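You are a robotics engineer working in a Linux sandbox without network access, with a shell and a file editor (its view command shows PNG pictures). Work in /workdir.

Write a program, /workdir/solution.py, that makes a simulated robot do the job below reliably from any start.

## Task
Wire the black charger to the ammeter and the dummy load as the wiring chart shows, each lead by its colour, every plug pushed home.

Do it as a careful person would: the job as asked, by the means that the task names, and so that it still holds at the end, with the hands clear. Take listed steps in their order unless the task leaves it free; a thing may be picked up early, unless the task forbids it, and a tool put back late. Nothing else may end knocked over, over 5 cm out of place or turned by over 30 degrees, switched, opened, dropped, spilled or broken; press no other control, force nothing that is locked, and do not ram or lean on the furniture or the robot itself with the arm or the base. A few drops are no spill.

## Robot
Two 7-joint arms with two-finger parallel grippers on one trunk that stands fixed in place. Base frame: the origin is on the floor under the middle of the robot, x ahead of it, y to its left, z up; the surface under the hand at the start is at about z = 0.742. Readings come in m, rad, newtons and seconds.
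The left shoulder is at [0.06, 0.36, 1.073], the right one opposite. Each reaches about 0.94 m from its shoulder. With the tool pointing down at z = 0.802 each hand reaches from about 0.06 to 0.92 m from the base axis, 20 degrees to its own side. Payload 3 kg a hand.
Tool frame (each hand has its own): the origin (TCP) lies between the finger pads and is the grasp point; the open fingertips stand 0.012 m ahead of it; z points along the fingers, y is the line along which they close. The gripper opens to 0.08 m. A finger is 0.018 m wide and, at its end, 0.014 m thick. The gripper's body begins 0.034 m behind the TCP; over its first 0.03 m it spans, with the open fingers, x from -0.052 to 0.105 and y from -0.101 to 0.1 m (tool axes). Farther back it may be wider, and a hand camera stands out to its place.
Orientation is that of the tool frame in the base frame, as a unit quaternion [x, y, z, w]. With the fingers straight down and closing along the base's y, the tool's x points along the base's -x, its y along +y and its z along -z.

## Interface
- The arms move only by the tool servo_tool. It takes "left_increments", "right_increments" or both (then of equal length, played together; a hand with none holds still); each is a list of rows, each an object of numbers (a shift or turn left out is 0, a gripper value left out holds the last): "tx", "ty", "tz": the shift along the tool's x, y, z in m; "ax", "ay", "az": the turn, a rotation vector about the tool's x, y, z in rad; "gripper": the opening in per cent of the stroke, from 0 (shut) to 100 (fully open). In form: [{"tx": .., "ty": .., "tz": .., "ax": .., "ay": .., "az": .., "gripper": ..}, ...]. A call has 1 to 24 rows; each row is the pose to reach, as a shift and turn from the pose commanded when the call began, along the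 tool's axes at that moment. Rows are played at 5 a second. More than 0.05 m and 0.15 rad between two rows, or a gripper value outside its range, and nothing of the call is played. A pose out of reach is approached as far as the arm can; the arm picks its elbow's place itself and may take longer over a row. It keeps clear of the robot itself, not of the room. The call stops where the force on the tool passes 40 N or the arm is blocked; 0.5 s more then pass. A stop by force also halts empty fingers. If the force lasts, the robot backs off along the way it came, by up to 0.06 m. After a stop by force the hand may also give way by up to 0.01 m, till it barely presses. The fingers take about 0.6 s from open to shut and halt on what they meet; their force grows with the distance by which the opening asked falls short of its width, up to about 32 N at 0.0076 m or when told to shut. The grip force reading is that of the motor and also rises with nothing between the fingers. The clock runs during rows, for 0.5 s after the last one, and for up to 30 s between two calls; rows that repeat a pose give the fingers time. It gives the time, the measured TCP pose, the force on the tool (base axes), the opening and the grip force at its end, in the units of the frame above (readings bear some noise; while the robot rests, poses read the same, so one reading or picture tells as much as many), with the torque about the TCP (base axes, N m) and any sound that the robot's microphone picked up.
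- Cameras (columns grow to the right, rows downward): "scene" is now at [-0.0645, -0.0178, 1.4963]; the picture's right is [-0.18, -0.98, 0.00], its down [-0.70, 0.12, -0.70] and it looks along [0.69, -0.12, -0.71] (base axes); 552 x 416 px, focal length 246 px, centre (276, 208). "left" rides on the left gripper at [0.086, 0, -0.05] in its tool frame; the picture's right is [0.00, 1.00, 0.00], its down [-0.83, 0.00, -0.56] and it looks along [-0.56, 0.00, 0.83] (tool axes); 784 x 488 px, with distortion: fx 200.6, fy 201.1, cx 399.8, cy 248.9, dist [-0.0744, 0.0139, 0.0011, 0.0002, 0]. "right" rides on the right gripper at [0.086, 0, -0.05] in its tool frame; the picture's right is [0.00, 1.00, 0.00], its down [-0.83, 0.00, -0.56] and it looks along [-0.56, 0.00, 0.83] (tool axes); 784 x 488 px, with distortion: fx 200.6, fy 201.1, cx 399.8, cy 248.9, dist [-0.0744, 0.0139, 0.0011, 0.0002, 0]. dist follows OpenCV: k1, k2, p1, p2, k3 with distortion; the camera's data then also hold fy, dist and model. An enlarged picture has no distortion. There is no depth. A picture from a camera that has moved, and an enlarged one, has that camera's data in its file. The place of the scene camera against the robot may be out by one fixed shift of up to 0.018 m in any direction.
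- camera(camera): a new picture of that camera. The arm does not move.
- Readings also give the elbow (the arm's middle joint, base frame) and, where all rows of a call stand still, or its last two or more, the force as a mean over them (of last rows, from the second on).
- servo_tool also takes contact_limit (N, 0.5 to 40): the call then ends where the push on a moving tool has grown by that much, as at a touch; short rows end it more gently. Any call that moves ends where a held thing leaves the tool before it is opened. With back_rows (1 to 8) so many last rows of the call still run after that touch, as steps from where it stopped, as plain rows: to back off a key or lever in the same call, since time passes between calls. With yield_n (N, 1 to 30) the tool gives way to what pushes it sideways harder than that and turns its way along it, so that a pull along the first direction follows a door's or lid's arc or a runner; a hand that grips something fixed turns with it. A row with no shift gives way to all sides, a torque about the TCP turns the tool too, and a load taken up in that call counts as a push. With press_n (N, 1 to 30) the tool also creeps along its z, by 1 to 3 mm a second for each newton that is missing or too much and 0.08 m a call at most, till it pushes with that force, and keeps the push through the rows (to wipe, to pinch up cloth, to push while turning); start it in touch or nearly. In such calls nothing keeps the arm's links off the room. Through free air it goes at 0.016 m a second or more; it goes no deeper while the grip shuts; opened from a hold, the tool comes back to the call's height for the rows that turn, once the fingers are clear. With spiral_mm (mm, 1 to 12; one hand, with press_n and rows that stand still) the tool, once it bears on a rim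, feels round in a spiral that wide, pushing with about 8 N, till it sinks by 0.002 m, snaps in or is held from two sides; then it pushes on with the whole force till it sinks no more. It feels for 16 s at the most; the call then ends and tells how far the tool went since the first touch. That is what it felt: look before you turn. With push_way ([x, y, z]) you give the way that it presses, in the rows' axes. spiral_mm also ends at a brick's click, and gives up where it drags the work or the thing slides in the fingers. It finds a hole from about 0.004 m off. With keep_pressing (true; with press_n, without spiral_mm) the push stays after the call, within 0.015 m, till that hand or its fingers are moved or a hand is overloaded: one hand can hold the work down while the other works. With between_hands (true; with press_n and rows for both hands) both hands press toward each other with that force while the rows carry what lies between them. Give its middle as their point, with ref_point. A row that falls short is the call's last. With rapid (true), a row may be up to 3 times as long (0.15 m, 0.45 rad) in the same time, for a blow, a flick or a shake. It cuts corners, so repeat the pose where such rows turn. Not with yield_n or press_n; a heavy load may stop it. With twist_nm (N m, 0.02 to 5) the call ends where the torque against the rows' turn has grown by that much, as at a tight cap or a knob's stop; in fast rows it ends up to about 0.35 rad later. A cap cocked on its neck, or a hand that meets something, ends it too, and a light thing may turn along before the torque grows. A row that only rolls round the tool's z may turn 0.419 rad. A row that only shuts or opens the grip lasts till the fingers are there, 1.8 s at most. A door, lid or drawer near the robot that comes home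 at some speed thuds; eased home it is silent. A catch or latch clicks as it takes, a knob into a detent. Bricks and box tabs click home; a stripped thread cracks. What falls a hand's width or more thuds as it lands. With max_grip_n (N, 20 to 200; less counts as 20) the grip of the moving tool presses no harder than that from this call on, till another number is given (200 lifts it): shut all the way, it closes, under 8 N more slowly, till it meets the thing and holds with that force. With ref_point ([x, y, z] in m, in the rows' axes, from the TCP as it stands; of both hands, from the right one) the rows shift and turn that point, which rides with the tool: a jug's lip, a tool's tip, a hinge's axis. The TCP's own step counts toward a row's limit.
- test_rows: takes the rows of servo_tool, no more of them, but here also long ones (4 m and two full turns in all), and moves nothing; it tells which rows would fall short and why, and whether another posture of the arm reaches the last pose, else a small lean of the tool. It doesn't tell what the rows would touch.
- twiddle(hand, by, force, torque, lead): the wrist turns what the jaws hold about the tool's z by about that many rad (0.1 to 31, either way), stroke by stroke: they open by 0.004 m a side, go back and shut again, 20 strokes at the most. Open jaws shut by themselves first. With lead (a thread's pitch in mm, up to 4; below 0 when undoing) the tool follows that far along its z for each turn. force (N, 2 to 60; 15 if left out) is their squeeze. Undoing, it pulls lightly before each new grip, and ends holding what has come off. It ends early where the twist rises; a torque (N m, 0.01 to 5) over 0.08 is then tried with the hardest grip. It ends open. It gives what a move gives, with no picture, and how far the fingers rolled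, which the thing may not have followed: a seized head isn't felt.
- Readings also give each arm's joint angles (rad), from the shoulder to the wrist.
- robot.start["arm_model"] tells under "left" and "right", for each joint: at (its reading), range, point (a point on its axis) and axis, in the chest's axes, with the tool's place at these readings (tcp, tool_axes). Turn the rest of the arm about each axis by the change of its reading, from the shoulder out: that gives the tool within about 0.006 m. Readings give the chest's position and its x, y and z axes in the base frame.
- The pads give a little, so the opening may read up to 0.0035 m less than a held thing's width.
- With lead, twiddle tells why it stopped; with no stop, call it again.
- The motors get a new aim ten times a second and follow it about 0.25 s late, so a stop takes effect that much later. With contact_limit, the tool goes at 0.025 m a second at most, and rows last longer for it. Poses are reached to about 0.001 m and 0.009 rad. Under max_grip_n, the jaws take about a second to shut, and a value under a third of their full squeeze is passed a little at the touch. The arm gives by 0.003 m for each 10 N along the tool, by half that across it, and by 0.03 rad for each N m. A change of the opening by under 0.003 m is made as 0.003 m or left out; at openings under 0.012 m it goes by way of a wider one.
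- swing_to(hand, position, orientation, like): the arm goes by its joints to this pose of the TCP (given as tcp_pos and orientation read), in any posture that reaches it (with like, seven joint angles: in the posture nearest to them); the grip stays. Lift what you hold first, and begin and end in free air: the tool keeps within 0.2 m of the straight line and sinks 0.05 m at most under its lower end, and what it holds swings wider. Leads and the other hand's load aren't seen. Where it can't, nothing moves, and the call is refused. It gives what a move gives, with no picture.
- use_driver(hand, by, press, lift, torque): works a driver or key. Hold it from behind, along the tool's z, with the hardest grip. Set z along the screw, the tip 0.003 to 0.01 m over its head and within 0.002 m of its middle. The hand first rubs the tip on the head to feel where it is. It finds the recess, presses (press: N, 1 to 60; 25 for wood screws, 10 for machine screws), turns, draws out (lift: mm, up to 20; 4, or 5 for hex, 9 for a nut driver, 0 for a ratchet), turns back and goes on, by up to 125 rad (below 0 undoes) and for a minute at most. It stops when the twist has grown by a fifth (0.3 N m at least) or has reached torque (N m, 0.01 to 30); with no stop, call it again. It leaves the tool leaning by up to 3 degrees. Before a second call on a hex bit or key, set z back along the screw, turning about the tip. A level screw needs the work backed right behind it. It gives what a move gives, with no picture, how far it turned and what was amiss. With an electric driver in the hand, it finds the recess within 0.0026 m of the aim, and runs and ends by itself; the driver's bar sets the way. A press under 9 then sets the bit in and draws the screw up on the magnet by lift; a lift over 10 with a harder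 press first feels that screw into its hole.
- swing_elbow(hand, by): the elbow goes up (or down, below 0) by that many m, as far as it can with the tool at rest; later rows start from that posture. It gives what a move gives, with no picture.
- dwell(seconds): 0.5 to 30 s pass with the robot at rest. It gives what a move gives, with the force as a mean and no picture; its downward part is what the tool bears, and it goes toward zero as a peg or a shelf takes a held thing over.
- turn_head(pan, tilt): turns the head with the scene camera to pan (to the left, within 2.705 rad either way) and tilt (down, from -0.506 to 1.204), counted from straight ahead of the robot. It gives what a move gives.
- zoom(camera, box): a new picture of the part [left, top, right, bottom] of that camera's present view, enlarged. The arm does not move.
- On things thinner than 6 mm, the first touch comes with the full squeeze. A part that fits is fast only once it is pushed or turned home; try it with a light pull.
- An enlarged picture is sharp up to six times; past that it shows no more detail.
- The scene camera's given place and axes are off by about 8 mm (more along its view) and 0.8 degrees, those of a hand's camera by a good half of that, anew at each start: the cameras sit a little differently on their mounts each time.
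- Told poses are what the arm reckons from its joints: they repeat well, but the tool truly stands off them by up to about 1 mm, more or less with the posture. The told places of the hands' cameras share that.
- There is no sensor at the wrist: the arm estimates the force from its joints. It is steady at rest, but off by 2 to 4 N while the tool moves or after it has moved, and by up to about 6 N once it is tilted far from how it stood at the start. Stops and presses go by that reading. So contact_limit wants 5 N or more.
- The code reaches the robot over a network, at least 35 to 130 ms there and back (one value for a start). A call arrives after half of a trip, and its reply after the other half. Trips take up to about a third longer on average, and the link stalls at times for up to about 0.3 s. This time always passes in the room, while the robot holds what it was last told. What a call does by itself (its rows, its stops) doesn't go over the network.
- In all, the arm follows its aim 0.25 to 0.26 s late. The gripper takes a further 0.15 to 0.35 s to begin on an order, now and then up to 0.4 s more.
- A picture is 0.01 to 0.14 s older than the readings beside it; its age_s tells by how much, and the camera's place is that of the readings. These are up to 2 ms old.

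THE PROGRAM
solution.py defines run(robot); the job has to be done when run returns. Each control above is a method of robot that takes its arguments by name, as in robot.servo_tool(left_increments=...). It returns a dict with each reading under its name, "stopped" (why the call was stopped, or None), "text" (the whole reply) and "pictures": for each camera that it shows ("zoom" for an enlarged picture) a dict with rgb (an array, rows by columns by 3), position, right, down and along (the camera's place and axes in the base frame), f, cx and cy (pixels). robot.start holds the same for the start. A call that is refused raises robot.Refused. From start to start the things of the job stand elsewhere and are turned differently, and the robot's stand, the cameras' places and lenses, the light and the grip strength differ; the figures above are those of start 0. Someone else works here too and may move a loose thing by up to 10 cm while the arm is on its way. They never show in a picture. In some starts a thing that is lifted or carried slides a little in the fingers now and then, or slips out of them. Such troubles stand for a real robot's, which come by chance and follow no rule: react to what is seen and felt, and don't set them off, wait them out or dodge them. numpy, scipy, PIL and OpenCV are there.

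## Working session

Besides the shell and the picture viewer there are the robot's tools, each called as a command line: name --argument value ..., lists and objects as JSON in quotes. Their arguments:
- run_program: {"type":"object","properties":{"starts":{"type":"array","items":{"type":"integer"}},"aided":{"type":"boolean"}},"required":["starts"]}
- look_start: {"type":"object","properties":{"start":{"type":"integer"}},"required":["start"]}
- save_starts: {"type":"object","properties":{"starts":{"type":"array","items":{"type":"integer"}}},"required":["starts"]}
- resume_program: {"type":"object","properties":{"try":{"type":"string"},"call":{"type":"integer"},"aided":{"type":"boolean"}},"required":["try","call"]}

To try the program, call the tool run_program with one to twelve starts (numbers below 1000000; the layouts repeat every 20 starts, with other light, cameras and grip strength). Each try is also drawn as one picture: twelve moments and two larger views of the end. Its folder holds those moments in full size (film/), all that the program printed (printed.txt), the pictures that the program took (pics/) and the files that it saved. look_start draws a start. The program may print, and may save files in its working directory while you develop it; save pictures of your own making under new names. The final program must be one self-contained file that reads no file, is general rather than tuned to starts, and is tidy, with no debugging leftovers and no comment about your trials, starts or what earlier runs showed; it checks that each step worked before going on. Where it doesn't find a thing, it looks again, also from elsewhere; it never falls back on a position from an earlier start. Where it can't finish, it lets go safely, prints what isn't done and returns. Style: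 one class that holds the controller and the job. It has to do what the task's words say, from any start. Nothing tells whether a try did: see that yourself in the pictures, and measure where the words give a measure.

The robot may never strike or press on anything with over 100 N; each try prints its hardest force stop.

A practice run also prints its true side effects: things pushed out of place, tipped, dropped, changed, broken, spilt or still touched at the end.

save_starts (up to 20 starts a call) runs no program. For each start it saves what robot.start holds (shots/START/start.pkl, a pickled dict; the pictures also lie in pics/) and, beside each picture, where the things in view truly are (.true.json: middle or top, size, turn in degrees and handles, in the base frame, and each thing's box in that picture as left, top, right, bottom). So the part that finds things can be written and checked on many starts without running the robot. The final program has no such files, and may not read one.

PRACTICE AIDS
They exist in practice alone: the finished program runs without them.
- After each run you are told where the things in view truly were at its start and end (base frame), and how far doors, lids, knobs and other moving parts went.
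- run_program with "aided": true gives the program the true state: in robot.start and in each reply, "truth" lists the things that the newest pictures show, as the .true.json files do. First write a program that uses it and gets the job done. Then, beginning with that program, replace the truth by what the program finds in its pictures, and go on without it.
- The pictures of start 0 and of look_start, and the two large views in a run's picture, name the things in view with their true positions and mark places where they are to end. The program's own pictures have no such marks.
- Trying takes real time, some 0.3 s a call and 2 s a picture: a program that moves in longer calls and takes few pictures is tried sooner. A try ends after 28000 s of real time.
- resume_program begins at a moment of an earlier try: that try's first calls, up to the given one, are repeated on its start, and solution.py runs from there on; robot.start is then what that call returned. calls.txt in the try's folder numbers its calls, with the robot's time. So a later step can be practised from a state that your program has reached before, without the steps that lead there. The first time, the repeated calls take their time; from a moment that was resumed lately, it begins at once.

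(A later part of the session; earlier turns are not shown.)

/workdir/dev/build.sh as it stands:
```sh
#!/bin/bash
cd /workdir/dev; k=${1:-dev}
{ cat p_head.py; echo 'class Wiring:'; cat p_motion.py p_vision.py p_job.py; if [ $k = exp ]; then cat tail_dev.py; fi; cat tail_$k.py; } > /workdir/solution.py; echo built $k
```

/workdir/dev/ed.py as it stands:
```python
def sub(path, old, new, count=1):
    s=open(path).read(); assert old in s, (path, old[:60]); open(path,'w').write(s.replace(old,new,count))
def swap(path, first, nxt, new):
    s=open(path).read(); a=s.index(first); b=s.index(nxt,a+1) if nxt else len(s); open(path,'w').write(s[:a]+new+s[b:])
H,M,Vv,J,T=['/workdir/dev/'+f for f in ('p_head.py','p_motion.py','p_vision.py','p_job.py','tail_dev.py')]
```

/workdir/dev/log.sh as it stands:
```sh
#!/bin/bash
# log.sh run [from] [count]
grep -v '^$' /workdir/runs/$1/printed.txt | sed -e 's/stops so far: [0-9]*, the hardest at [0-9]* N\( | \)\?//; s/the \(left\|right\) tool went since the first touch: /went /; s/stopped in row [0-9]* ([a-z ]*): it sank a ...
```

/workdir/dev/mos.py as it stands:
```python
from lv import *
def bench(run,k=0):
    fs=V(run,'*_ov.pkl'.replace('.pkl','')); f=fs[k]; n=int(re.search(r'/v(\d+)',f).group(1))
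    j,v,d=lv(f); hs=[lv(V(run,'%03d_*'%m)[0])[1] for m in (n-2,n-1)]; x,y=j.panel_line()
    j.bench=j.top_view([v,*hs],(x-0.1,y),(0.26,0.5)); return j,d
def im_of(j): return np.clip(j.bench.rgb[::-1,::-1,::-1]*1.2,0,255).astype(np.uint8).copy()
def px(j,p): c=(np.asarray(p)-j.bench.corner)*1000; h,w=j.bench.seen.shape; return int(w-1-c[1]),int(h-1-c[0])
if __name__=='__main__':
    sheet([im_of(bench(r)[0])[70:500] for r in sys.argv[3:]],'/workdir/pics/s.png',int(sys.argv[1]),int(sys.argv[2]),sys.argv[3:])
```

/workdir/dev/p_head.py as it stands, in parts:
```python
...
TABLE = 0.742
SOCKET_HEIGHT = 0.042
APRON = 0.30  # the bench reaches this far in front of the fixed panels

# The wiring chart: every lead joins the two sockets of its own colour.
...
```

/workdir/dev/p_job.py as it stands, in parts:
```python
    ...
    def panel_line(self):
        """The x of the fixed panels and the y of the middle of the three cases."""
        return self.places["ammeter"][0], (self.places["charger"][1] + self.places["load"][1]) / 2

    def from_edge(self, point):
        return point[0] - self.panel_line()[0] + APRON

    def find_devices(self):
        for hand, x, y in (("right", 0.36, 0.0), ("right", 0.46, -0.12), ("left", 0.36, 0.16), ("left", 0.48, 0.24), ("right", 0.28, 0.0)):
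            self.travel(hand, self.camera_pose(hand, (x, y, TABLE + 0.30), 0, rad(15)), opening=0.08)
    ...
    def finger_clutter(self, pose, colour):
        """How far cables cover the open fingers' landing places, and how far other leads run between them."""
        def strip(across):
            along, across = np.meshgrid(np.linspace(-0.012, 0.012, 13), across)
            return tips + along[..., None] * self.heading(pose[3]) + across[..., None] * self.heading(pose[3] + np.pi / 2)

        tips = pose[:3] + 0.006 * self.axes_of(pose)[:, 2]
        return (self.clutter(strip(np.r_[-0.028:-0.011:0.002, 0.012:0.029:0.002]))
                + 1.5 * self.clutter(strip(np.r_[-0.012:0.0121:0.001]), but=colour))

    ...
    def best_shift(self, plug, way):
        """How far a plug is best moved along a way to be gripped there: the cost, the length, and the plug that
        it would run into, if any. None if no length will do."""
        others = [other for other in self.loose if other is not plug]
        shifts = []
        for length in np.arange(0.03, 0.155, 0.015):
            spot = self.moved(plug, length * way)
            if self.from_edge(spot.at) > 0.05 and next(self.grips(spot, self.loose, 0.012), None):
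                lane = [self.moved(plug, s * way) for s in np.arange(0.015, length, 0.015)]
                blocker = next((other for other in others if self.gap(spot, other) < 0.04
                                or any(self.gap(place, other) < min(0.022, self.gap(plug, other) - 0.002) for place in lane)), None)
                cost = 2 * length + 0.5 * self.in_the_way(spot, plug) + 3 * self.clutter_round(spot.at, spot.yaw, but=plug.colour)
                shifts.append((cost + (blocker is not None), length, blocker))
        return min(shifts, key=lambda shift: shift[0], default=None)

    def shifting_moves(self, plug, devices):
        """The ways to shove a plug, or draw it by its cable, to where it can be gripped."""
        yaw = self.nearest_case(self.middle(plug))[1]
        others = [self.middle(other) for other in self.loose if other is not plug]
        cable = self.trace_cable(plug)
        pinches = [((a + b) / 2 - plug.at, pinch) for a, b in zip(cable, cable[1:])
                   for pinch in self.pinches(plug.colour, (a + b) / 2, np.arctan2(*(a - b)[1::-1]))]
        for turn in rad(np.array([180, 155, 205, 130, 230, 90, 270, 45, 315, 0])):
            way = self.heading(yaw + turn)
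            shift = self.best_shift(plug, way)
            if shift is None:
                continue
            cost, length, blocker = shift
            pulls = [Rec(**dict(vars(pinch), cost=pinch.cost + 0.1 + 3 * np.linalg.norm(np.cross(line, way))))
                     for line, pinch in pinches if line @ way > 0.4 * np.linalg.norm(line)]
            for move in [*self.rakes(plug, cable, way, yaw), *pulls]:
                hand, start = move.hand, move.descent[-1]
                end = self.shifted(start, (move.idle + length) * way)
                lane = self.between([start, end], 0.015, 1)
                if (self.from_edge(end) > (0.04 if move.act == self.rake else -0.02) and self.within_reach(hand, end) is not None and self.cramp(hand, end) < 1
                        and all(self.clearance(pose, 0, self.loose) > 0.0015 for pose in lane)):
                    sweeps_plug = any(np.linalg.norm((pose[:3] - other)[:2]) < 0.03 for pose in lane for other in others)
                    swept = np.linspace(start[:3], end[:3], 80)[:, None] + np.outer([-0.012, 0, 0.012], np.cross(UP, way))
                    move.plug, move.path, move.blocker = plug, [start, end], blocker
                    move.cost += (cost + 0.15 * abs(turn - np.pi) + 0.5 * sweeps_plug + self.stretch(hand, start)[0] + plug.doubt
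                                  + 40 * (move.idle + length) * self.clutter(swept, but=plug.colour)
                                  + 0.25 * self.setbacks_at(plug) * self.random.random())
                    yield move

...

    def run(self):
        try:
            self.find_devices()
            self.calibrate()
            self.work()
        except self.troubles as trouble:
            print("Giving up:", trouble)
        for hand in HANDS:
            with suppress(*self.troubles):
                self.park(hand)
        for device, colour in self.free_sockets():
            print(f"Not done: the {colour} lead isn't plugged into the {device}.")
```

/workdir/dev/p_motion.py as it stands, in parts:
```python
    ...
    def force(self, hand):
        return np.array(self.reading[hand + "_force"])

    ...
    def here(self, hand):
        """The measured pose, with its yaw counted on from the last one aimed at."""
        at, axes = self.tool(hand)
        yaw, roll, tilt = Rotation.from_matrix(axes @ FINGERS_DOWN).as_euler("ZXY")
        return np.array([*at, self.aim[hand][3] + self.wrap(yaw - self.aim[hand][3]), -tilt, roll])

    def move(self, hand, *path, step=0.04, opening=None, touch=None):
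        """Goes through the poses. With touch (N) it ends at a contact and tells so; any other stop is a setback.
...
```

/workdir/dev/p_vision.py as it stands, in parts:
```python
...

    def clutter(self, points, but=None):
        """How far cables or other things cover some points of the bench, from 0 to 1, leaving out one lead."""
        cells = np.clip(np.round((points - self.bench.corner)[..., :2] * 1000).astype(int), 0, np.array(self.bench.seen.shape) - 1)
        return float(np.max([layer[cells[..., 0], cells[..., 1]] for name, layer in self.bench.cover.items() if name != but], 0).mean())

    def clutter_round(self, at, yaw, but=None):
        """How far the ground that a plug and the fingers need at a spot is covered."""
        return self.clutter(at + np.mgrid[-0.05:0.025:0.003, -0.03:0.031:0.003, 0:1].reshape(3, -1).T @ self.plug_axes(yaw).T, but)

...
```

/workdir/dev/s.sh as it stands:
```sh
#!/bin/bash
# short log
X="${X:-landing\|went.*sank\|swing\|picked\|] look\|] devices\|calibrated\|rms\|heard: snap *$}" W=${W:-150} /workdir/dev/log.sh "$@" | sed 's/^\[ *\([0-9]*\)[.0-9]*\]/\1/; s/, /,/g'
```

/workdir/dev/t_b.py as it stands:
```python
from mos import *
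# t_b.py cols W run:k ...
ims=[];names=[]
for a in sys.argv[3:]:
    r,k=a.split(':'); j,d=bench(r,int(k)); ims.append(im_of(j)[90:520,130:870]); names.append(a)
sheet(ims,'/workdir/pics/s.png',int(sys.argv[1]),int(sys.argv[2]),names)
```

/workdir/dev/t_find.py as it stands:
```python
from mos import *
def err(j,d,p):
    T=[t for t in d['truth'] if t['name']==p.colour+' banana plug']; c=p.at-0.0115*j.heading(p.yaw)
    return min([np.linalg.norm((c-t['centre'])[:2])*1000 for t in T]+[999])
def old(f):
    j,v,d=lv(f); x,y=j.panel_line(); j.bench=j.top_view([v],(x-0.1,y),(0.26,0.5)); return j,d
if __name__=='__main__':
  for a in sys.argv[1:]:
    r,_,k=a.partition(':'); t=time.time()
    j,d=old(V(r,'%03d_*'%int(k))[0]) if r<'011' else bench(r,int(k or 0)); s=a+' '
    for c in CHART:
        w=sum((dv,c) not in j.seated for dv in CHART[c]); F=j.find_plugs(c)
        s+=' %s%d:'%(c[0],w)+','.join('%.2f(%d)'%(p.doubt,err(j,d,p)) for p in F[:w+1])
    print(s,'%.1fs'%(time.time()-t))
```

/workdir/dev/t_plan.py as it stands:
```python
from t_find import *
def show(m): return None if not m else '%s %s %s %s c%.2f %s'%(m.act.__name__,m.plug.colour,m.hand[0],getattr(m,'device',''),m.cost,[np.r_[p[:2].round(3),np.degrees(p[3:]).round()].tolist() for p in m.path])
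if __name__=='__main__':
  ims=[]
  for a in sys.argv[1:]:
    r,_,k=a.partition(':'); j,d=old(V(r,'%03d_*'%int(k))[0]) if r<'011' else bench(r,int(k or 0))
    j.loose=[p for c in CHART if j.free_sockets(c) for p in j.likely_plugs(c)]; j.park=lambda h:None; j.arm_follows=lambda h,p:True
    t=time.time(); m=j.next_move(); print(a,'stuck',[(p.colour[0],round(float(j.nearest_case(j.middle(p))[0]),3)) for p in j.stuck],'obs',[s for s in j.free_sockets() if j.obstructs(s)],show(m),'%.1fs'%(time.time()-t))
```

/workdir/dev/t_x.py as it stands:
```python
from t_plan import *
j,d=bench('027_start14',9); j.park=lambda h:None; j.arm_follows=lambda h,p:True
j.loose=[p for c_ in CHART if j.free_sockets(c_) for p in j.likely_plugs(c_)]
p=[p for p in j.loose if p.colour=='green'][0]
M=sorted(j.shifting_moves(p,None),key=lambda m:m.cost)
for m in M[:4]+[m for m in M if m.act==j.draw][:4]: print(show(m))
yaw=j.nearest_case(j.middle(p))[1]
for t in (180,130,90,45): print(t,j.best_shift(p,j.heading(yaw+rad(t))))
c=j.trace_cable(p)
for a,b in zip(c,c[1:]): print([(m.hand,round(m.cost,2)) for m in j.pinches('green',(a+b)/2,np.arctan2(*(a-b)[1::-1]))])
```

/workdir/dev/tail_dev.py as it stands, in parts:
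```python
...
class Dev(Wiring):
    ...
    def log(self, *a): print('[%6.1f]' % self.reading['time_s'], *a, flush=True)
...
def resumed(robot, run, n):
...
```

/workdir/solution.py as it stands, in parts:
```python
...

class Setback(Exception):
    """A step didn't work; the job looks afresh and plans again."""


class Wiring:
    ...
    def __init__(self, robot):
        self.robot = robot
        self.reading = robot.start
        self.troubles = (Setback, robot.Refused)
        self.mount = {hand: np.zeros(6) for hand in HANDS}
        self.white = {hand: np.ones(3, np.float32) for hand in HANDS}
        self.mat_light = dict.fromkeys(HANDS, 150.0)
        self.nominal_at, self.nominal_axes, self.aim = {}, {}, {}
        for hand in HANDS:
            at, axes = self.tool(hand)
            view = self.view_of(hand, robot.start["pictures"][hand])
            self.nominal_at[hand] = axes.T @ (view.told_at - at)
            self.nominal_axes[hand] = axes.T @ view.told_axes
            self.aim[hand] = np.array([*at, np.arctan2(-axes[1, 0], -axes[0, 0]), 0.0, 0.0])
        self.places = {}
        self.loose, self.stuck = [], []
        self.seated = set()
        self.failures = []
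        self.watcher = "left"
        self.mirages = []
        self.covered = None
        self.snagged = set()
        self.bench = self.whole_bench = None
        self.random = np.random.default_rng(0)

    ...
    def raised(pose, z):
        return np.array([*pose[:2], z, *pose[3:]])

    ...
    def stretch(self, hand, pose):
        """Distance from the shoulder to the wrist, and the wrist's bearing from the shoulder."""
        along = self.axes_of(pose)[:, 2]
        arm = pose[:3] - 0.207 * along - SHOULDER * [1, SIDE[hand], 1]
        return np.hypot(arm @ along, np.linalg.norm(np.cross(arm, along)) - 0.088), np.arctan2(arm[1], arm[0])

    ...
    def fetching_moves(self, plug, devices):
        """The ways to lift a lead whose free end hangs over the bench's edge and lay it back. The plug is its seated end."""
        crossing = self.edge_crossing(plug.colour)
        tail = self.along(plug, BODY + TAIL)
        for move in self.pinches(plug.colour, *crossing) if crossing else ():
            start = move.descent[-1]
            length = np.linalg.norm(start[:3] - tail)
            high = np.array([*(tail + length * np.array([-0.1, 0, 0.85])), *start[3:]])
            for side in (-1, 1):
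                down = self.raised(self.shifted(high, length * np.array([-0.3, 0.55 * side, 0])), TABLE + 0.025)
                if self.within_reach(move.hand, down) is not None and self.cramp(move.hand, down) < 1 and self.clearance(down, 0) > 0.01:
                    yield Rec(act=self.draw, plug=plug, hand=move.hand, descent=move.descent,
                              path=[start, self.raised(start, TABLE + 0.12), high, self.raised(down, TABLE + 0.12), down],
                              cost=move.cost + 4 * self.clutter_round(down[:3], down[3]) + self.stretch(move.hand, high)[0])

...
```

```bash
cd /workdir/dev; grep -n "but" p_job.py p_vision.py | cut -c1-200; python3 - <<'E'
from ed import *
sub(Vv,'def clutter(self, points, but=None):','def clutter(self, points, but=()):')
sub(Vv,'from 0 to 1, leaving out one lead."""','from 0 to 1, leaving out some layers."""')
sub(Vv,'if name != but]','if name not in but]')
sub(Vv,'def clutter_round(self, at, yaw, but=None):','def clutter_round(self, at, yaw, but=()):')
sub(J,'but=colour))','but=[colour]))')
sub(J,'spot.yaw, but=plug.colour)','spot.yaw, but=[plug.colour])')
sub(J,'40 * (move.idle + length) * self.clutter(swept, but=plug.colour)','90 * (move.idle + length) * self.clutter(swept, but=[plug.colour, "unseen"])')
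E
./build.sh dev; python3 t_x.py | head -3;  python3 t_plan.py 027_start16:{0,2,3,4,5} 027_start13:{0,1,2,3,4} 027_start18:{0,1,2} | cut -c1-260
cat > tail_exp.py <<'E'


@guarded
def run(robot):
    j = resumed(robot, '027_start14', 62); j.run_rest()
E
python3 - <<'E'
from ed import *
sub(T,'''    def run(self):
        super().run()''','''    def run_rest(self):
        self.find_devices = self.calibrate = lambda: None; self.run()
    def draw(self, move):
        super().draw(move)
    def lift_clear(self, hand, opening):
        super().lift_clear(hand, opening)
        if self.here(hand)[2] < TABLE + 0.19: self.log('  LOW after lift', self.here(hand)[:3], self.force(hand))
    def run(self):
        super().run()''')
E
./build.sh exp
```

```text
p_job.py:192:                + 1.5 * self.clutter(strip(np.r_[-0.012:0.0121:0.001]), but=colour))
p_job.py:331:                cost = 2 * length + 0.5 * self.in_the_way(spot, plug) + 3 * self.clutter_round(spot.at, spot.yaw, but=plug.colour)
p_job.py:360:                                  + 40 * (move.idle + length) * self.clutter(swept, but=plug.colour)
p_vision.py:249:        """Like tint, but black too, which is judged against the brightness of the ground around it."""
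p_vision.py:291:    def clutter(self, points, but=None):
p_vision.py:294:        return float(np.max([layer[cells[..., 0], cells[..., 1]] for name, layer in self.bench.cover.items() if name != but], 0).mean())
p_vision.py:296:    def clutter_round(self, at, yaw, but=None):
p_vision.py:298:        return self.clutter(at + np.mgrid[-0.05:0.025:0.003, -0.03:0.031:0.003, 0:1].reshape(3, -1).T @ self.plug_axes(yaw).T, but)
built dev
draw green l  c1.26 [[0.473, 0.134, -86.0, 8.0, 0.0], [0.474, 0.224, -86.0, 8.0, 0.0]]
rake green l  c1.30 [[0.502, 0.043, -0.0, 12.0, 0.0], [0.408, 0.043, -0.0, 12.0, 0.0]]
draw green l  c1.32 [[0.484, 0.055, -80.0, 8.0, 0.0], [0.436, 0.112, -80.0, 8.0, 0.0]]
027_start16:0 stuck [('y', 0.055), ('y', 0.086), ('b', 0.068), ('b', 0.03)] obs [] rake yellow l  c0.72 [[0.626, 0.051, 18.0, 12.0, 0.0], [0.562, 0.03, 18.0, 12.0, 0.0]] 1.2s
027_start16:2 stuck [('b', 0.069), ('b', 0.032)] obs [] rake black r  c1.32 [[0.663, -0.131, -0.0, 20.0, 0.0], [0.615, -0.109, -0.0, 20.0, 0.0]] 0.9s
027_start16:3 stuck [('b', 0.032)] obs [] draw black r  c1.51 [[0.654, -0.241, 49.0, 25.0, 0.0], [0.576, -0.333, 49.0, 25.0, 0.0]] 0.9s
027_start16:4 stuck [('b', 0.085)] obs [] rake black r  c0.77 [[0.642, -0.123, -0.0, 12.0, 0.0], [0.607, -0.139, -0.0, 12.0, 0.0]] 1.0s
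027_start16:5 stuck [] obs [] wire yellow l ammeter c0.50 [[0.628, 0.017, 1.0, 27.0, 0.0], [0.683, -0.049, -0.0, 27.0, 0.0]] 0.7s
027_start13:0 stuck [('y', 0.035), ('y', 0.077), ('b', 0.067), ('b', 0.021)] obs [('charger', 'black'), ('charger', 'green')] rake yellow l  c0.70 [[0.607, 0.105, -0.0, 12.0, 0.0], [0.524, 0.105, -0.0, 12.0, 0.0]] 1.1s
027_start13:1 stuck [] obs [('charger', 'black'), ('charger', 'green')] tow yellow r  c4.99 [[0.494, 0.111, 36.0, 25.0, 0.0], [0.458, -0.401, 70.0, 25.0, 0.0], [0.498, -0.181, 70.0, 25.0, 0.0]] 0.4s
027_start13:2 stuck [('b', 0.067), ('b', 0.021)] obs [('charger', 'black'), ('charger', 'green')] rake black r  c1.48 [[0.611, -0.045, -0.0, 20.0, 0.0], [0.558, -0.045, -0.0, 20.0, 0.0]] 1.1s
027_start13:3 stuck [('b', 0.021)] obs [('charger', 'black'), ('charger', 'green')] rake black l  c2.04 [[0.632, -0.142, -0.0, 33.0, 0.0], [0.477, -0.213, -0.0, 33.0, 0.0]] 1.3s
027_start13:4 stuck [('b', 0.071)] obs [('charger', 'black'), ('charger', 'green')] draw black r  c1.28 [[0.559, -0.186, 52.0, 8.0, 0.0], [0.559, -0.336, 52.0, 8.0, 0.0]] 1.1s
027_start18:0 stuck [('y', 0.08), ('b', 0.098)] obs [] draw black r  c1.17 [[0.473, -0.308, -78.0, -20.0, 0.0], [0.473, -0.413, -78.0, -20.0, 0.0]] 0.8s
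027_start18:1 stuck [('y', 0.081), ('b', 0.098)] obs [] rake black r  c0.61 [[0.484, -0.188, 0.0, 12.0, 0.0], [0.449, -0.205, 0.0, 12.0, 0.0]] 0.8s
027_start18:2 stuck [('y', 0.081)] obs [] rake yellow l  c0.85 [[0.519, 0.132, -1.0, 12.0, 0.0], [0.471, 0.075, -1.0, 12.0, 0.0]] 0.8s
built exp
```

```bash
cd /workdir/dev; python3 - <<'E'
from ed import *
sub(J,'''    def from_edge(self, point):
        return point[0] - self.panel_line()[0] + APRON
''','''    def from_edge(self, point):
        """How far a point lies inside the free part of the bench, which ends at the front edge and at both sides."""
        x, y = self.panel_line()
        return min(point[0] - x + APRON, APRON_SIDE - abs(point[1] - y))
''')
sub(H,'''APRON = 0.30  # the bench reaches this far in front of the fixed panels
''','''APRON, APRON_SIDE = 0.30, 0.35  # the free bench reaches this far in front of the panels, and to either side
''')
E
./build.sh exp;  python3 t_plan.py 027_start16:3 027_start13:4 027_start18:0 | cut -c1-260
```

```text
built exp
027_start16:3 stuck [('b', 0.032)] obs [] draw black r  c1.51 [[0.654, -0.241, 49.0, 25.0, 0.0], [0.576, -0.333, 49.0, 25.0, 0.0]] 0.9s
027_start13:4 stuck [('b', 0.071)] obs [('charger', 'black'), ('charger', 'green')] draw black r  c1.28 [[0.559, -0.186, 52.0, 8.0, 0.0], [0.559, -0.336, 52.0, 8.0, 0.0]] 1.0s
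027_start18:0 stuck [('y', 0.08), ('b', 0.098)] obs [] relay black l  c0.26 [[0.412, -0.194, -86.0, 8.0, 0.0], [0.406, -0.123, -136.0, 8.0, 0.0]] 1.0s
```

resume_program --try "027_start14" --call 229 --aided true

```text
start 14: the program ran to its end; ended at 714 s after 107 calls; force stops 0; side effects: none; picture: runs/028_start14/film.png
truly, at the start (base frame, m): red test lead middle [0.362, -0.248, 0.739]; red banana plug middle [0.434, -0.116, 0.748], turned -135.0 degrees; red banana plug middle [0.47, -0.144, 0.748], turned 158.0 degrees; black test lead middle [0.518, -0.214, 0.744]; black banana plug middle [0.549, -0.067, 0.748], turned -110.0 degrees; black banana plug middle [0.592, -0.083, 0.748], turned -112.0 degrees; yellow test lead middle [0.558, 0.189, 0.744]; yellow banana plug middle [0.495, 0.052, 0.748], turned -126.0 degrees; yellow banana plug middle [0.539, 0.04, 0.748], turned -106.0 degrees; green test lead middle [0.448, 0.125, 0.744]; green banana plug middle [0.434, -0.017, 0.748], turned -100.0 degrees; green banana plug middle [0.479, -0.026, 0.748], turned -85.0 degrees; brown return box left side middle [0.526, -0.449, 0.741], turned to 0.0 degrees (shut 90.0, open 0.0); brown return box left back ear middle [0.593, -0.449, 0.741], turned to 0.0 degrees (shut 90.0, open 0.0); brown return box left front ear middle [0.457, -0.449, 0.741], turned to -0.0 degrees (shut 90.0, open 0.0); brown return box left lid wing middle [0.659, -0.46, 0.741], turned to 0.0 degrees (shut 90.0, open 0.0)
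truly, at the end (base frame, m): red test lead middle [0.489, 0.046, 0.76]; red banana plug middle [0.623, 0.077, 0.784], turned -28.0 degrees; red banana plug middle [0.642, -0.001, 0.784], turned -79.0 degrees; black test lead middle [0.517, -0.075, 0.759]; black banana plug middle [0.613, 0.12, 0.783], turned -112.0 degrees; black banana plug middle [0.643, -0.244, 0.784], turned 106.0 degrees; yellow test lead middle [0.51, -0.084, 0.758]; yellow banana plug middle [0.643, -0.049, 0.784], turned 86.0 degrees; yellow banana plug middle [0.643, -0.156, 0.784], turned -115.0 degrees; green test lead middle [0.54, -0.029, 0.766]; green banana plug middle [0.602, 0.162, 0.784], turned 91.0 degrees; green banana plug middle [0.643, -0.2, 0.784], turned -138.0 degrees; brown return box inner wall middle [0.413, -0.55, 0.741], turned to 0.0 degrees (shut 90.0, open 0.0); brown return box wall top middle [0.435, -0.55, 0.741], turned to -0.0 degrees (shut 90.0, open 0.0); brown return box front wall middle [0.458, -0.55, 0.741], turned to -0.0 degrees (shut 90.0, open 0.0); brown return box left front ear middle [0.457, -0.449, 0.741], turned to -0.0 degrees (shut 90.0, open 0.0)
truly, parts that move: brown return box left side turns from 90 (shut) to 0 (open) degrees: 0 at the start, 0 to 0 on the way, 0 at the end; brown return box left back ear turns from 90 (shut) to 0 (open) degrees: 0 at the start, 0 to 0 on the way, 0 at the end; brown return box left front ear turns from 90 (shut) to 0 (open) degrees: -0 at the start, -0 to -0 on the way, -0 at the end; brown return box left lid wing turns from 90 (shut) to 0 (open) degrees: 0 at the start, 0 to 0 on the way, 0 at the end; brown return box inner wall turns from 90 (shut) to 0 (open) degrees: 0 at the start, 0 to 0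 on the way, 0 at the end; brown return box wall top turns from 90 (shut) to 0 (open) degrees: -0 at the start, -0 to -0 on the way, -0 at the end; brown return box front wall turns from 90 (shut) to 0 (open) degrees: -0 at the start, -0 to -0 on the way, -0 at the end


















































































































































































































































































































































































































































































































































































































































































































































































































































































































































































































































































































































































































































































































































































































































































































































































































































































































































































































































































































































































































































































































































































































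













































































































































































































































































































































































end
```

```bash
cd /workdir; export X='landing\|went.*sank\|swing\|picked\|] devices\|calibrated\|rms\|heard: snap *|* *@\|INSERT True\| hold '; W=200 dev/s.sh 028_start14 | head -40; cd dev; sed -i "s/'027_start14', 62/'027_start18', 66/" tail_exp.py; ./build.sh exp
```

```text
475 look 0 r(0.477,-0.135,52|0.05 e1) r(0.440,-0.108,52|0.06 e0) g(0.478,-0.036,-100|0.28 e2)
475 MOVE wire green left load c3.55 [[0.482,-0.014,-101,27,0],[0.632,-0.199,0,27,0]] v4 stuck 2s
Trying again: other leads lie over the green plug
489 look 0 r(0.477,-0.135,52|0.05 e1) r(0.440,-0.108,51|0.06 e0) g(0.478,-0.036,-100|0.20 e2)
496 MOVE rake green right c1.27 [[0.505,0.049,-0,12,0],[0.406,0.004,-0,12,0]] v9 stuck 7s
525 look 0 r(0.476,-0.135,52|0.05 e1) r(0.440,-0.108,51|0.05 e0) g(0.459,-0.041,-35|0.07 e1)
525 MOVE wire green right load c2.63 [[0.441,-0.029,-35,27,0],[0.632,-0.199,0,27,0]] v13 stuck 2s
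586 look 0 r(0.476,-0.136,51|0.05 e1) r(0.440,-0.108,51|0.05 e0)
586 MOVE wire red right charger c2.98 [[0.427,-0.124,52,22,0],[0.614,0.075,14,22,0]] v19 stuck 2s
645 look 0 r(0.476,-0.135,52|0.05 e1)
645 MOVE wire red right ammeter c3.19 [[0.463,-0.153,52,27,0],[0.633,-0.001,-0,27,3]] v25 stuck 2s
692 SHORT at [ 0.601 -0.004 0.858 -0.16 26.594 3.805] goal [ 0.602 -0.004 0.942 -0.16 26.594 3.805] [0.77,0.817,-0.098,1.391,2.8,-0.569,-2.152] ['let_go','lift_clear','lift_clear']
692 LOW after lift [ 0.6012 -0.0038 0.8577] [ 0.7 -1.7 -0.2]
708 look 0
713 END seated 8
end
built exp
```

resume_program --try "027_start18" --call 236 --aided true

```text
start 18: the program ran to its end; ended at 783 s after 119 calls; force stops 0; side effects: none; picture: runs/029_start18/film.png
truly, at the start (base frame, m): red test lead middle [0.264, -0.324, 0.742]; red banana plug middle [0.283, -0.175, 0.748], turned 179.0 degrees; red banana plug middle [0.327, -0.187, 0.748], turned -174.0 degrees; black test lead middle [0.453, -0.337, 0.744]; black banana plug middle [0.41, -0.193, 0.748], turned -80.0 degrees; black banana plug middle [0.456, -0.187, 0.748], turned -75.0 degrees; yellow test lead middle [0.466, 0.186, 0.744]; yellow banana plug middle [0.435, 0.063, 0.748], turned -128.0 degrees; yellow banana plug middle [0.472, 0.036, 0.748], turned -122.0 degrees; green test lead middle [0.324, 0.124, 0.744]; green banana plug middle [0.325, -0.026, 0.748], turned -80.0 degrees; green banana plug middle [0.371, -0.019, 0.748], turned -81.0 degrees; tested charger middle [0.713, 0.148, 0.786], turned -92.0 degrees; brown return box left back ear middle [0.493, -0.45, 0.741], turned to 0.0 degrees (shut 90.0, open 0.0); brown return box left lid wing middle [0.559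, -0.46, 0.741], turned to 0.0 degrees (shut 90.0, open 0.0); nut spinner middle [0.45, 0.362, 0.757], turned 0.0 degrees
truly, at the end (base frame, m): red test lead middle [0.416, 0.053, 0.779]; red banana plug middle [0.543, -0.001, 0.784], turned 90.0 degrees; red banana plug middle [0.572, 0.108, 0.783], turned 89.0 degrees; black test lead middle [0.462, -0.039, 0.765]; black banana plug middle [0.575, 0.152, 0.784], turned 112.0 degrees; black banana plug middle [0.542, -0.244, 0.784], turned 169.0 degrees; yellow test lead middle [0.425, -0.054, 0.757]; yellow banana plug middle [0.543, -0.049, 0.784], turned 68.0 degrees; yellow banana plug middle [0.543, -0.156, 0.784], turned 82.0 degrees; green test lead middle [0.461, 0.0, 0.764]; green banana plug middle [0.576, 0.196, 0.784], turned -100.0 degrees; green banana plug middle [0.543, -0.2, 0.784], turned 85.0 degrees; blue bus bar middle [0.38, 0.455, 0.755], turned 93.0 degrees; brown return box front wall middle [0.358, -0.55, 0.741], turned to -0.0 degrees (shut 90.0, open 0.0); brown return box wall top middle [0.335, -0.55, 0.741], turned to 0.0 degrees (shut 90.0, open 0.0); brown return box inner wall middle [0.313, -0.55, 0.741], turned to 0.0 degrees (shut 90.0, open 0.0)
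truly, parts that move: brown return box left back ear turns from 90 (shut) to 0 (open) degrees: 0 at the start, 0 to 0 on the way, 0 at the end; brown return box left lid wing turns from 90 (shut) to 0 (open) degrees: 0 at the start, 0 to 0 on the way, 0 at the end; brown return box left side turns from 90 (shut) to 0 (open) degrees: -0 at the start, -0 to -0 on the way, -0 at the end; brown return box front wall turns from 90 (shut) to 0 (open) degrees: -0 at the start, -0 to -0 on the way, -0 at the end; brown return box wall top turns from 90 (shut) to 0 (open) degrees: -0 at the start, -0 to -0 on the way, 0 at the end; brown return box inner wall turns from 90 (shut) to 0 (open) degrees: -0 at the start, -0 to -0 on the way, 0 at the end; brown return box left front ear turns from 90 (shut) to 0 (open) degrees: 0 at the start, 0 to 0 on the way, -0 at the end


















































































































































































































































































































































































































































































































































































































































































































































































































































































































































































































































































































































































































































































































































































































































































































































































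













































































































































































































































































































































































































































































































































































































































































































































































































































































































































































































end
```

```bash
cd /workdir; export X='landing\|went.*sank\|swing\|picked\|] devices\|calibrated\|rms\|heard: snap *|* *@\|INSERT True\| hold '; W=220 dev/s.sh 029_start18 | head -40; cd dev; python3 t_b.py 3 600 029_start18:{0,1,2,3,4} 028_start14:2; sed -i "s/'027_start18', 66/'027_start16', 117/" tail_exp.py; ./build.sh exp
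```

```text
513 look 0 g(0.374,-0.029,-80|0.06 e2) g(0.329,-0.036,-80|0.11 e2)
513 MOVE draw red left c0.56 [[0.284,0.068,-174,8,0],[0.284,0.068,-174,8,0],[0.52,0.11,-174,8,0],[0.44,0.257,-174,8,0],[0.44,0.257,-174,8,0]] v4 stuck 2s
531 WIDTH 0.0025 42.9 [0.2832 0.0679 0.7562]
533 * TOUCH row 10 @draw
582 look 0 r(0.460,0.092,-65|0.05 e1) g(0.374,-0.029,-80|0.07 e2) g(0.328,-0.036,-80|0.11 e2)
582 MOVE wire red left ammeter c2.27 [[0.451,0.111,-65,27,0],[0.534,-0.001,-1,27,0]] v8 stuck 2s
630 SHORT at [ 0.501 0. 0.917 -0.607 27.186 -0.561] goal [ 0.502 -0.001 0.942 -0.499 26.823 -0.117] [1.147,0.564,-0.368,1.731,2.855,-0.569,-2.068] ['let_go','lift_clear','lift_clear']
630 LOW after lift [0.5015 0.0003 0.9166] [-1.8 -0.7 -0.1]
643 look 0 g(0.374,-0.029,-81|0.07 e1) g(0.328,-0.036,-80|0.11 e2)
643 MOVE wire green left load c3.56 [[0.37,-0.008,-81,27,0],[0.533,-0.2,0,27,0]] v14 stuck 2s
707 look 0 g(0.331,-0.038,-41|0.08 e1)
712 MOVE wire green right charger c2.86 [[0.315,-0.024,-41,27,0],[0.566,0.197,-2,27,0]] v20 stuck 4s
778 look 0
783 END seated 8
end
built exp
```

View /workdir/pics/s.png

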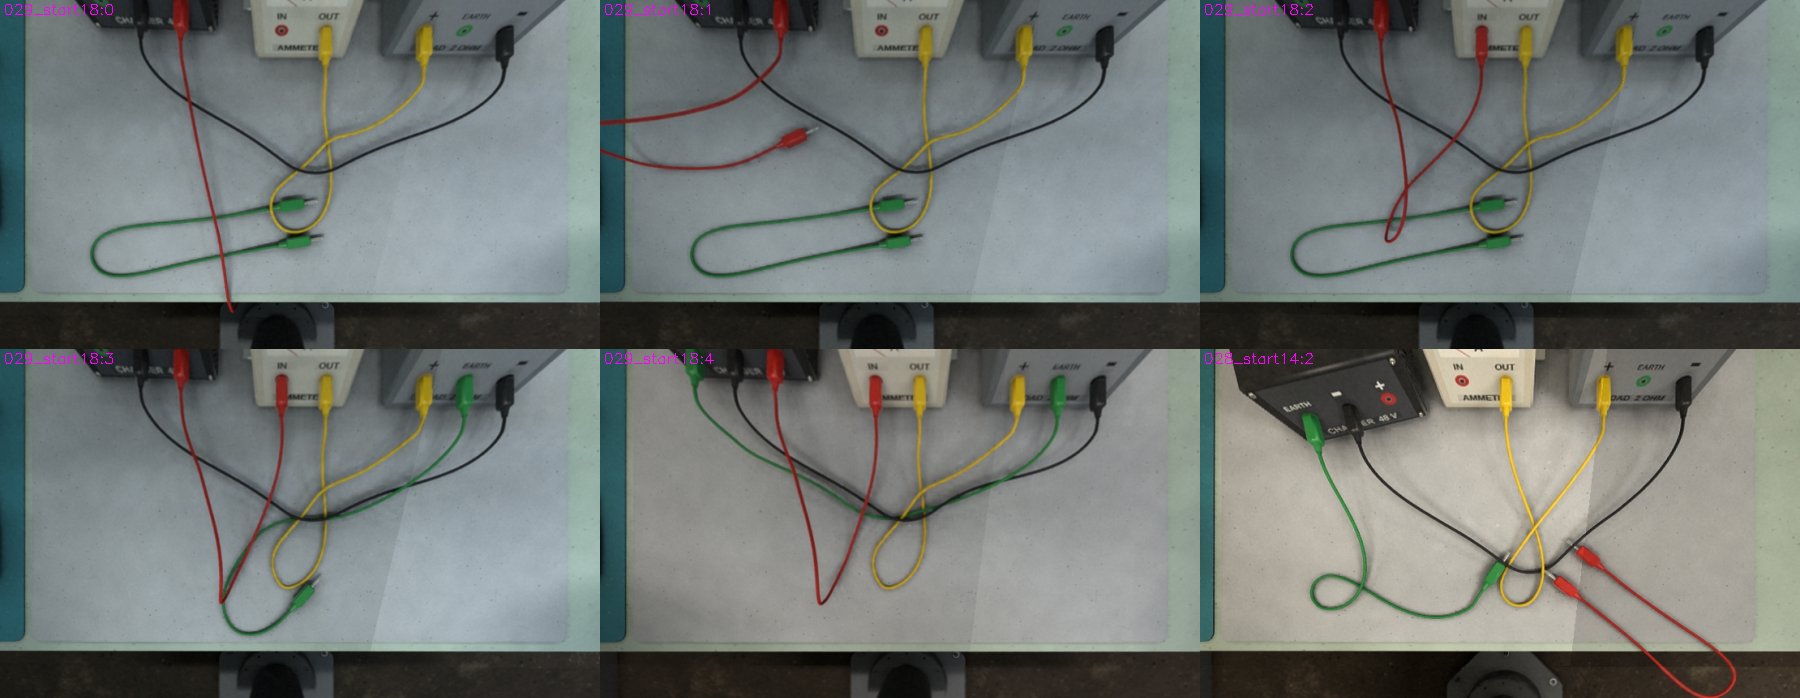

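resume_program --try "027_start16" --call 396 --aided true

```text
start 16: the program ran to its end; ended at 1065 s after 105 calls; force stops 0; side effects: none; picture: runs/030_start16/film.png
truly, at the start (base frame, m): red test lead middle [0.438, -0.224, 0.743]; red banana plug middle [0.486, -0.081, 0.748], turned -166.0 degrees; red banana plug middle [0.526, -0.102, 0.748], turned -168.0 degrees; black test lead middle [0.636, -0.234, 0.744]; black banana plug middle [0.636, -0.111, 0.748], turned -62.0 degrees; black banana plug middle [0.677, -0.091, 0.748], turned -71.0 degrees; yellow test lead middle [0.645, 0.176, 0.744]; yellow banana plug middle [0.603, 0.031, 0.748], turned -97.0 degrees; yellow banana plug middle [0.649, 0.025, 0.748], turned -98.0 degrees; green test lead middle [0.419, 0.211, 0.741]; green banana plug middle [0.486, 0.076, 0.748], turned -48.0 degrees; green banana plug middle [0.523, 0.103, 0.748], turned 19.0 degrees; tested charger middle [0.776, 0.192, 0.786], turned -72.0 degrees; nut spinner middle [0.599, 0.362, 0.757], turned 0.0 degrees; blue bus bar middle [0.529, 0.455, 0.755], turned 93.0 degrees; red bus bar middle [0.594, 0.455, 0.755], turned -87.0 degrees
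truly, at the end (base frame, m): red test lead middle [0.544, -0.005, 0.761]; red banana plug middle [0.659, 0.103, 0.784], turned -17.0 degrees; red banana plug middle [0.693, -0.001, 0.784], turned -75.0 degrees; black test lead middle [0.569, -0.06, 0.762]; black banana plug middle [0.645, 0.145, 0.784], turned 127.0 degrees; black banana plug middle [0.693, -0.244, 0.784], turned -92.0 degrees; yellow test lead middle [0.551, -0.1, 0.759]; yellow banana plug middle [0.693, -0.156, 0.784], turned -35.0 degrees; yellow banana plug middle [0.693, -0.049, 0.784], turned 40.0 degrees; green test lead middle [0.56, -0.022, 0.761]; green banana plug middle [0.694, -0.2, 0.784], turned 79.0 degrees; green banana plug middle [0.632, 0.187, 0.784], turned -67.0 degrees; brown return box inner wall middle [0.463, -0.55, 0.741], turned to 0.0 degrees (shut 90.0, open 0.0); brown return box wall top middle [0.485, -0.55, 0.741], turned to -0.0 degrees (shut 90.0, open 0.0); brown return box front wall middle [0.508, -0.55, 0.741], turned to -0.0 degrees (shut 90.0, open 0.0); brown return box left front ear middle [0.507, -0.449, 0.741], turned to -0.0 degrees (shut 90.0, open 0.0)
truly, parts that move: brown return box left front ear turns from 90 (shut) to 0 (open) degrees: -0 at the start, -0 to -0 on the way, -0 at the end; brown return box left side turns from 90 (shut) to 0 (open) degrees: 0 at the start, 0 to 0 on the way, 0 at the end; brown return box left back ear turns from 90 (shut) to 0 (open) degrees: 0 at the start, 0 to 0 on the way, 0 at the end; brown return box left lid wing turns from 90 (shut) to 0 (open) degrees: 0 at the start, 0 to 0 on the way, 0 at the end; brown return box inner wall turns from 90 (shut) to 0 (open) degrees: 0 at the start, 0 to 0 on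 the way, 0 at the end; brown return box wall top turns from 90 (shut) to 0 (open) degrees: -0 at the start, -0 to -0 on the way, -0 at the end; brown return box front wall turns from 90 (shut) to 0 (open) degrees: -0 at the start, -0 to -0 on the way, -0 at the end





















































































































































































































































































































































































































































































































































































































































































































































































































































































































































































































































































































































































































































































































































































































































































































































































































































































































































































































































































































































































































































































































































































































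










































































































































































































































































































































































end
```

```bash
cd /workdir; export X='landing\|went.*sank\|swing\|picked\|] devices\|calibrated\|rms\|heard: snap *|* *@\|INSERT True\| hold '; W=220 dev/s.sh 030_start16 | head -40; cd dev; python3 t_b.py 3 600 030_start16:{0,1,2,3,4,5}
```

```text
833 look 0 r(0.519,-0.093,45|0.38 e1) r(0.535,-0.098,9|0.51 e4)
841 MOVE draw red right c1.65 [[0.433,-0.191,52,8,0],[0.433,-0.341,52,8,0]] v4 stuck 10s
856 WIDTH 0.0022 33.9 [ 0.4336 -0.1914 0.7557]
885 look 0 r(0.525,-0.107,70|0.09 e1) r(0.481,-0.219,60|0.19 e1) [([0.777,0.189,0.786],-72.0)]
885 MOVE wire red right charger c2.95 [[0.518,-0.127,70,27,0],[0.649,0.1,18,27,0]] v9 stuck 2s
902 WIDTH 0.0016 33.8 [ 0.5184 -0.1268 0.7613]
Trying again: the fingers didn't close on the red plug
924 look 0 r(0.481,-0.217,54|0.06 e2) r(0.543,-0.089,72|0.32 e2) [([0.777,0.189,0.786],-72.0)]
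924 MOVE wire red right charger c3.39 [[0.468,-0.235,55,27,0],[0.649,0.1,18,27,0]] v14 stuck 2s
993 look 0 r(0.543,-0.089,80|0.32 e2) [([0.777,0.189,0.786],-72.0)]
993 MOVE wire red right ammeter c3.95 [[0.539,-0.112,81,31,0],[0.682,-0.002,-0,31,6]] v20 stuck 1s
1059 look 0
1065 END seated 8
end
Traceback (most recent call last):
  File "/workdir/dev/t_b.py", line 5, in <module>
    r,k=a.split(':'); j,d=bench(r,int(k)); ims.append(im_of(j)[90:520,130:870]); names.append(a)
                          ~~~~~^^^^^^^^^^
  File "/workdir/dev/mos.py", line 3, in bench
    fs=V(run,'*_ov.pkl'.replace('.pkl','')); f=fs[k]; n=int(re.search(r'/v(\d+)',f).group(1))
                                               ~~^^^
IndexError: list index out of range
```

View /workdir/pics/s.png

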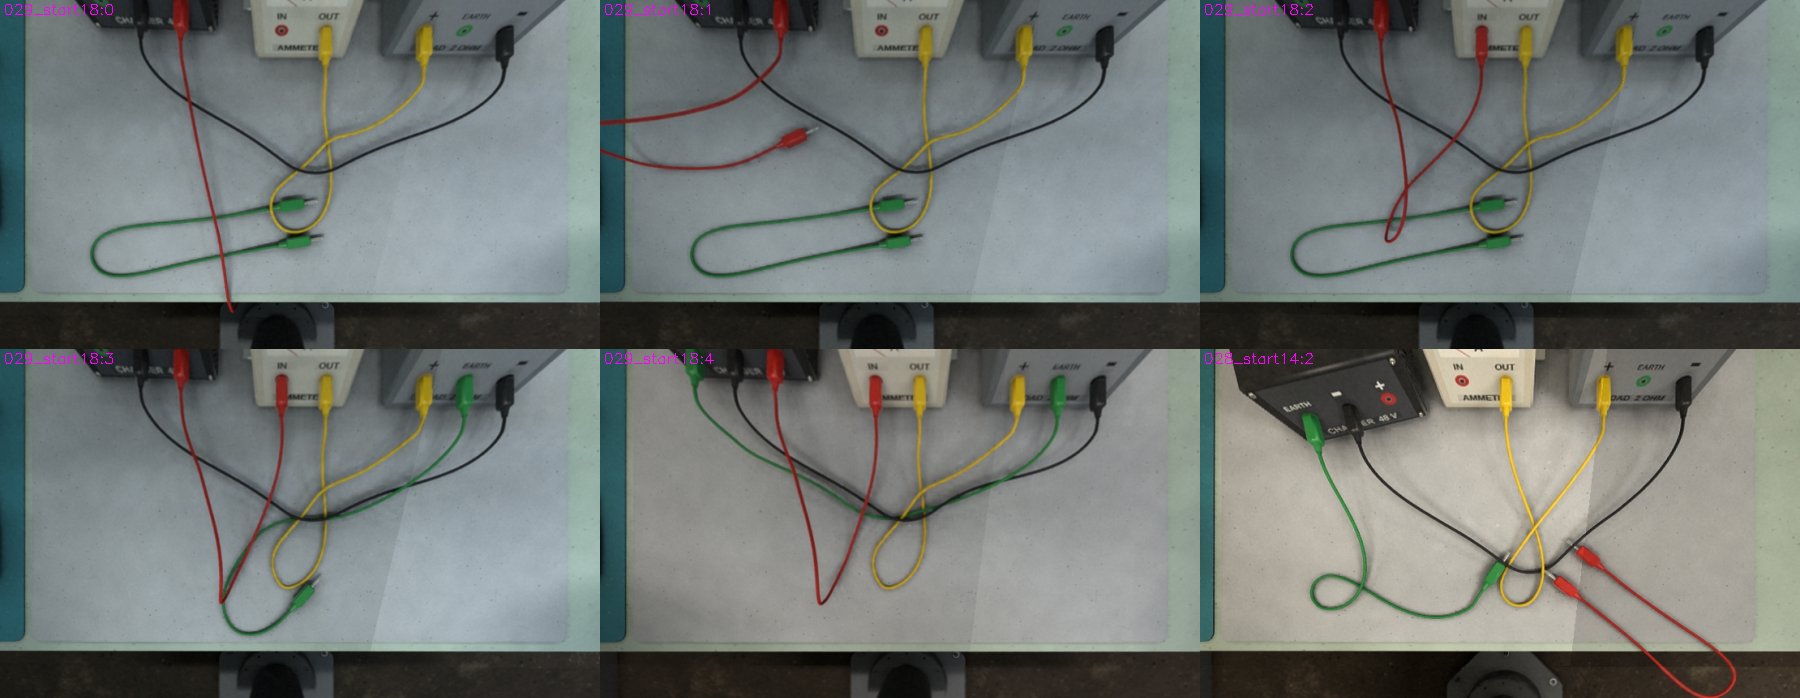

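```bash
cd /workdir/dev; python3 - <<'E'
from ed import *
swap(H,'class Setback(Exception):','NOTHING_AFTER','') if False else None
s=open(H).read()
i=s.index('\n\nclass Setback(Exception):')
open(H,'w').write(s[:i]+'\nSetback = RuntimeError  # a step didn\'t work; the job looks afresh and plans again\n\n\n')
sub(M,"self.troubles = (Setback, robot.Refused)","self.troubles = (Setback, robot.Refused, ValueError, IndexError, cv2.error)")
sub(J,'''                              path=[start, self.raised(start, TABLE + 0.12), high, self.raised(down, TABLE + 0.12), down],
                              cost=move.cost + 4 * self.clutter_round(down[:3], down[3]) + self.stretch(move.hand, high)[0])''',
'''                              path=[start, self.raised(0.75 * start + 0.25 * high, TABLE + 0.11), high, self.raised(down, TABLE + 0.12), down],
                              cost=move.cost + 4 * self.clutter_round(down[:3], down[3]) + self.stretch(move.hand, high)[0]
                              + 10 * max(0.12 - self.from_edge(down), 0))''')
E
./build.sh final; python3 - <<'E'
import ast,re
s=open('/workdir/solution.py').read(); t=ast.parse(s)
names=[n.name for n in ast.walk(t) if isinstance(n,ast.FunctionDef)]+[x.id for n in t.body if isinstance(n,ast.Assign) for tg in n.targets for x in ast.walk(tg) if isinstance(x,ast.Name)]
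for n in names:
    if len(re.findall(r'\b%s\b'%n,s))<2: print('unused',n)
for a in set(re.findall(r'self\.(\w+)',s)):
    if len(re.findall(r'self\.%s\b'%a,s))<2 and a not in names: print('attr once',a)
for f in ast.walk(t):
    if isinstance(f,ast.FunctionDef):
        used={n.id for n in ast.walk(f) if isinstance(n,ast.Name) and isinstance(n.ctx,ast.Load)}
        for a in [x.arg for x in f.args.args]+[n.id for n in ast.walk(f) if isinstance(n,ast.Name) and isinstance(n.ctx,ast.Store)]:
            if a not in used and a not in('_',): print('unused local',f.name,a)
L=s.split('\n'); print(len(L), max(map(len,L)), sum(len(l)>140 for l in L), sum(len(l)>120 for l in L))
E
sed -n 44,66p ../solution.py; python3 -c "import black" ; python3 -c "import yapf"; python3 -c "import autopep8"
```

```text
built final
unused __init__
unused local route hand
unused local holding_pose self
unused local shifting_moves devices
unused local fetching_moves devices
unused local towing_moves devices
1660 159 11 99
SHOULDER = np.array([0.06, 0.36, 1.073])
FINGERS_DOWN = np.diag([-1.0, 1.0, -1.0])
ON_CHAMFERS = 0.0138  # with a wider opening the fingers hold a plug by its chamfers
GRIP_BACK = 0.022     # the tool's middle grips this far behind a plug's shoulder
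GRIP_LIFT = 0.0045    # the fingertips stay this high, above any cable that lies beside the plug
GRIP_OPEN = 0.027     # opening with which the fingers go round a plug
LEAD_REACH = 0.40     # a plug is never laid farther than this from its seated twin
OPEN_GROUND = 0.12    # this far from the cases a plug can be gripped however it is turned
GIVE = 0.0003         # metres that the arm gives for a newton

Setback = RuntimeError  # a step didn't work; the job looks afresh and plans again


class Wiring:
    """A pose is x, y, z of the tool, then its yaw, its tilt (fingers leaning forward, away from the
    hand's camera) and its roll about the forward direction."""

    def __init__(self, robot):
        self.robot = robot
        self.reading = robot.start
        self.troubles = (Setback, robot.Refused, ValueError, IndexError, cv2.error)
        self.mount = {hand: np.zeros(6) for hand in HANDS}
        self.white = {hand: np.ones(3, np.float32) for hand in HANDS}Traceback (most recent call last):
  File "<string>", line 1, in <module>
    import black
ModuleNotFoundError: No module named 'black'
Traceback (most recent call last):
  File "<string>", line 1, in <module>
    import yapf
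ModuleNotFoundError: No module named 'yapf'
Traceback (most recent call last):
  File "<string>", line 1, in <module>
    import autopep8
ModuleNotFoundError: No module named 'autopep8'
```

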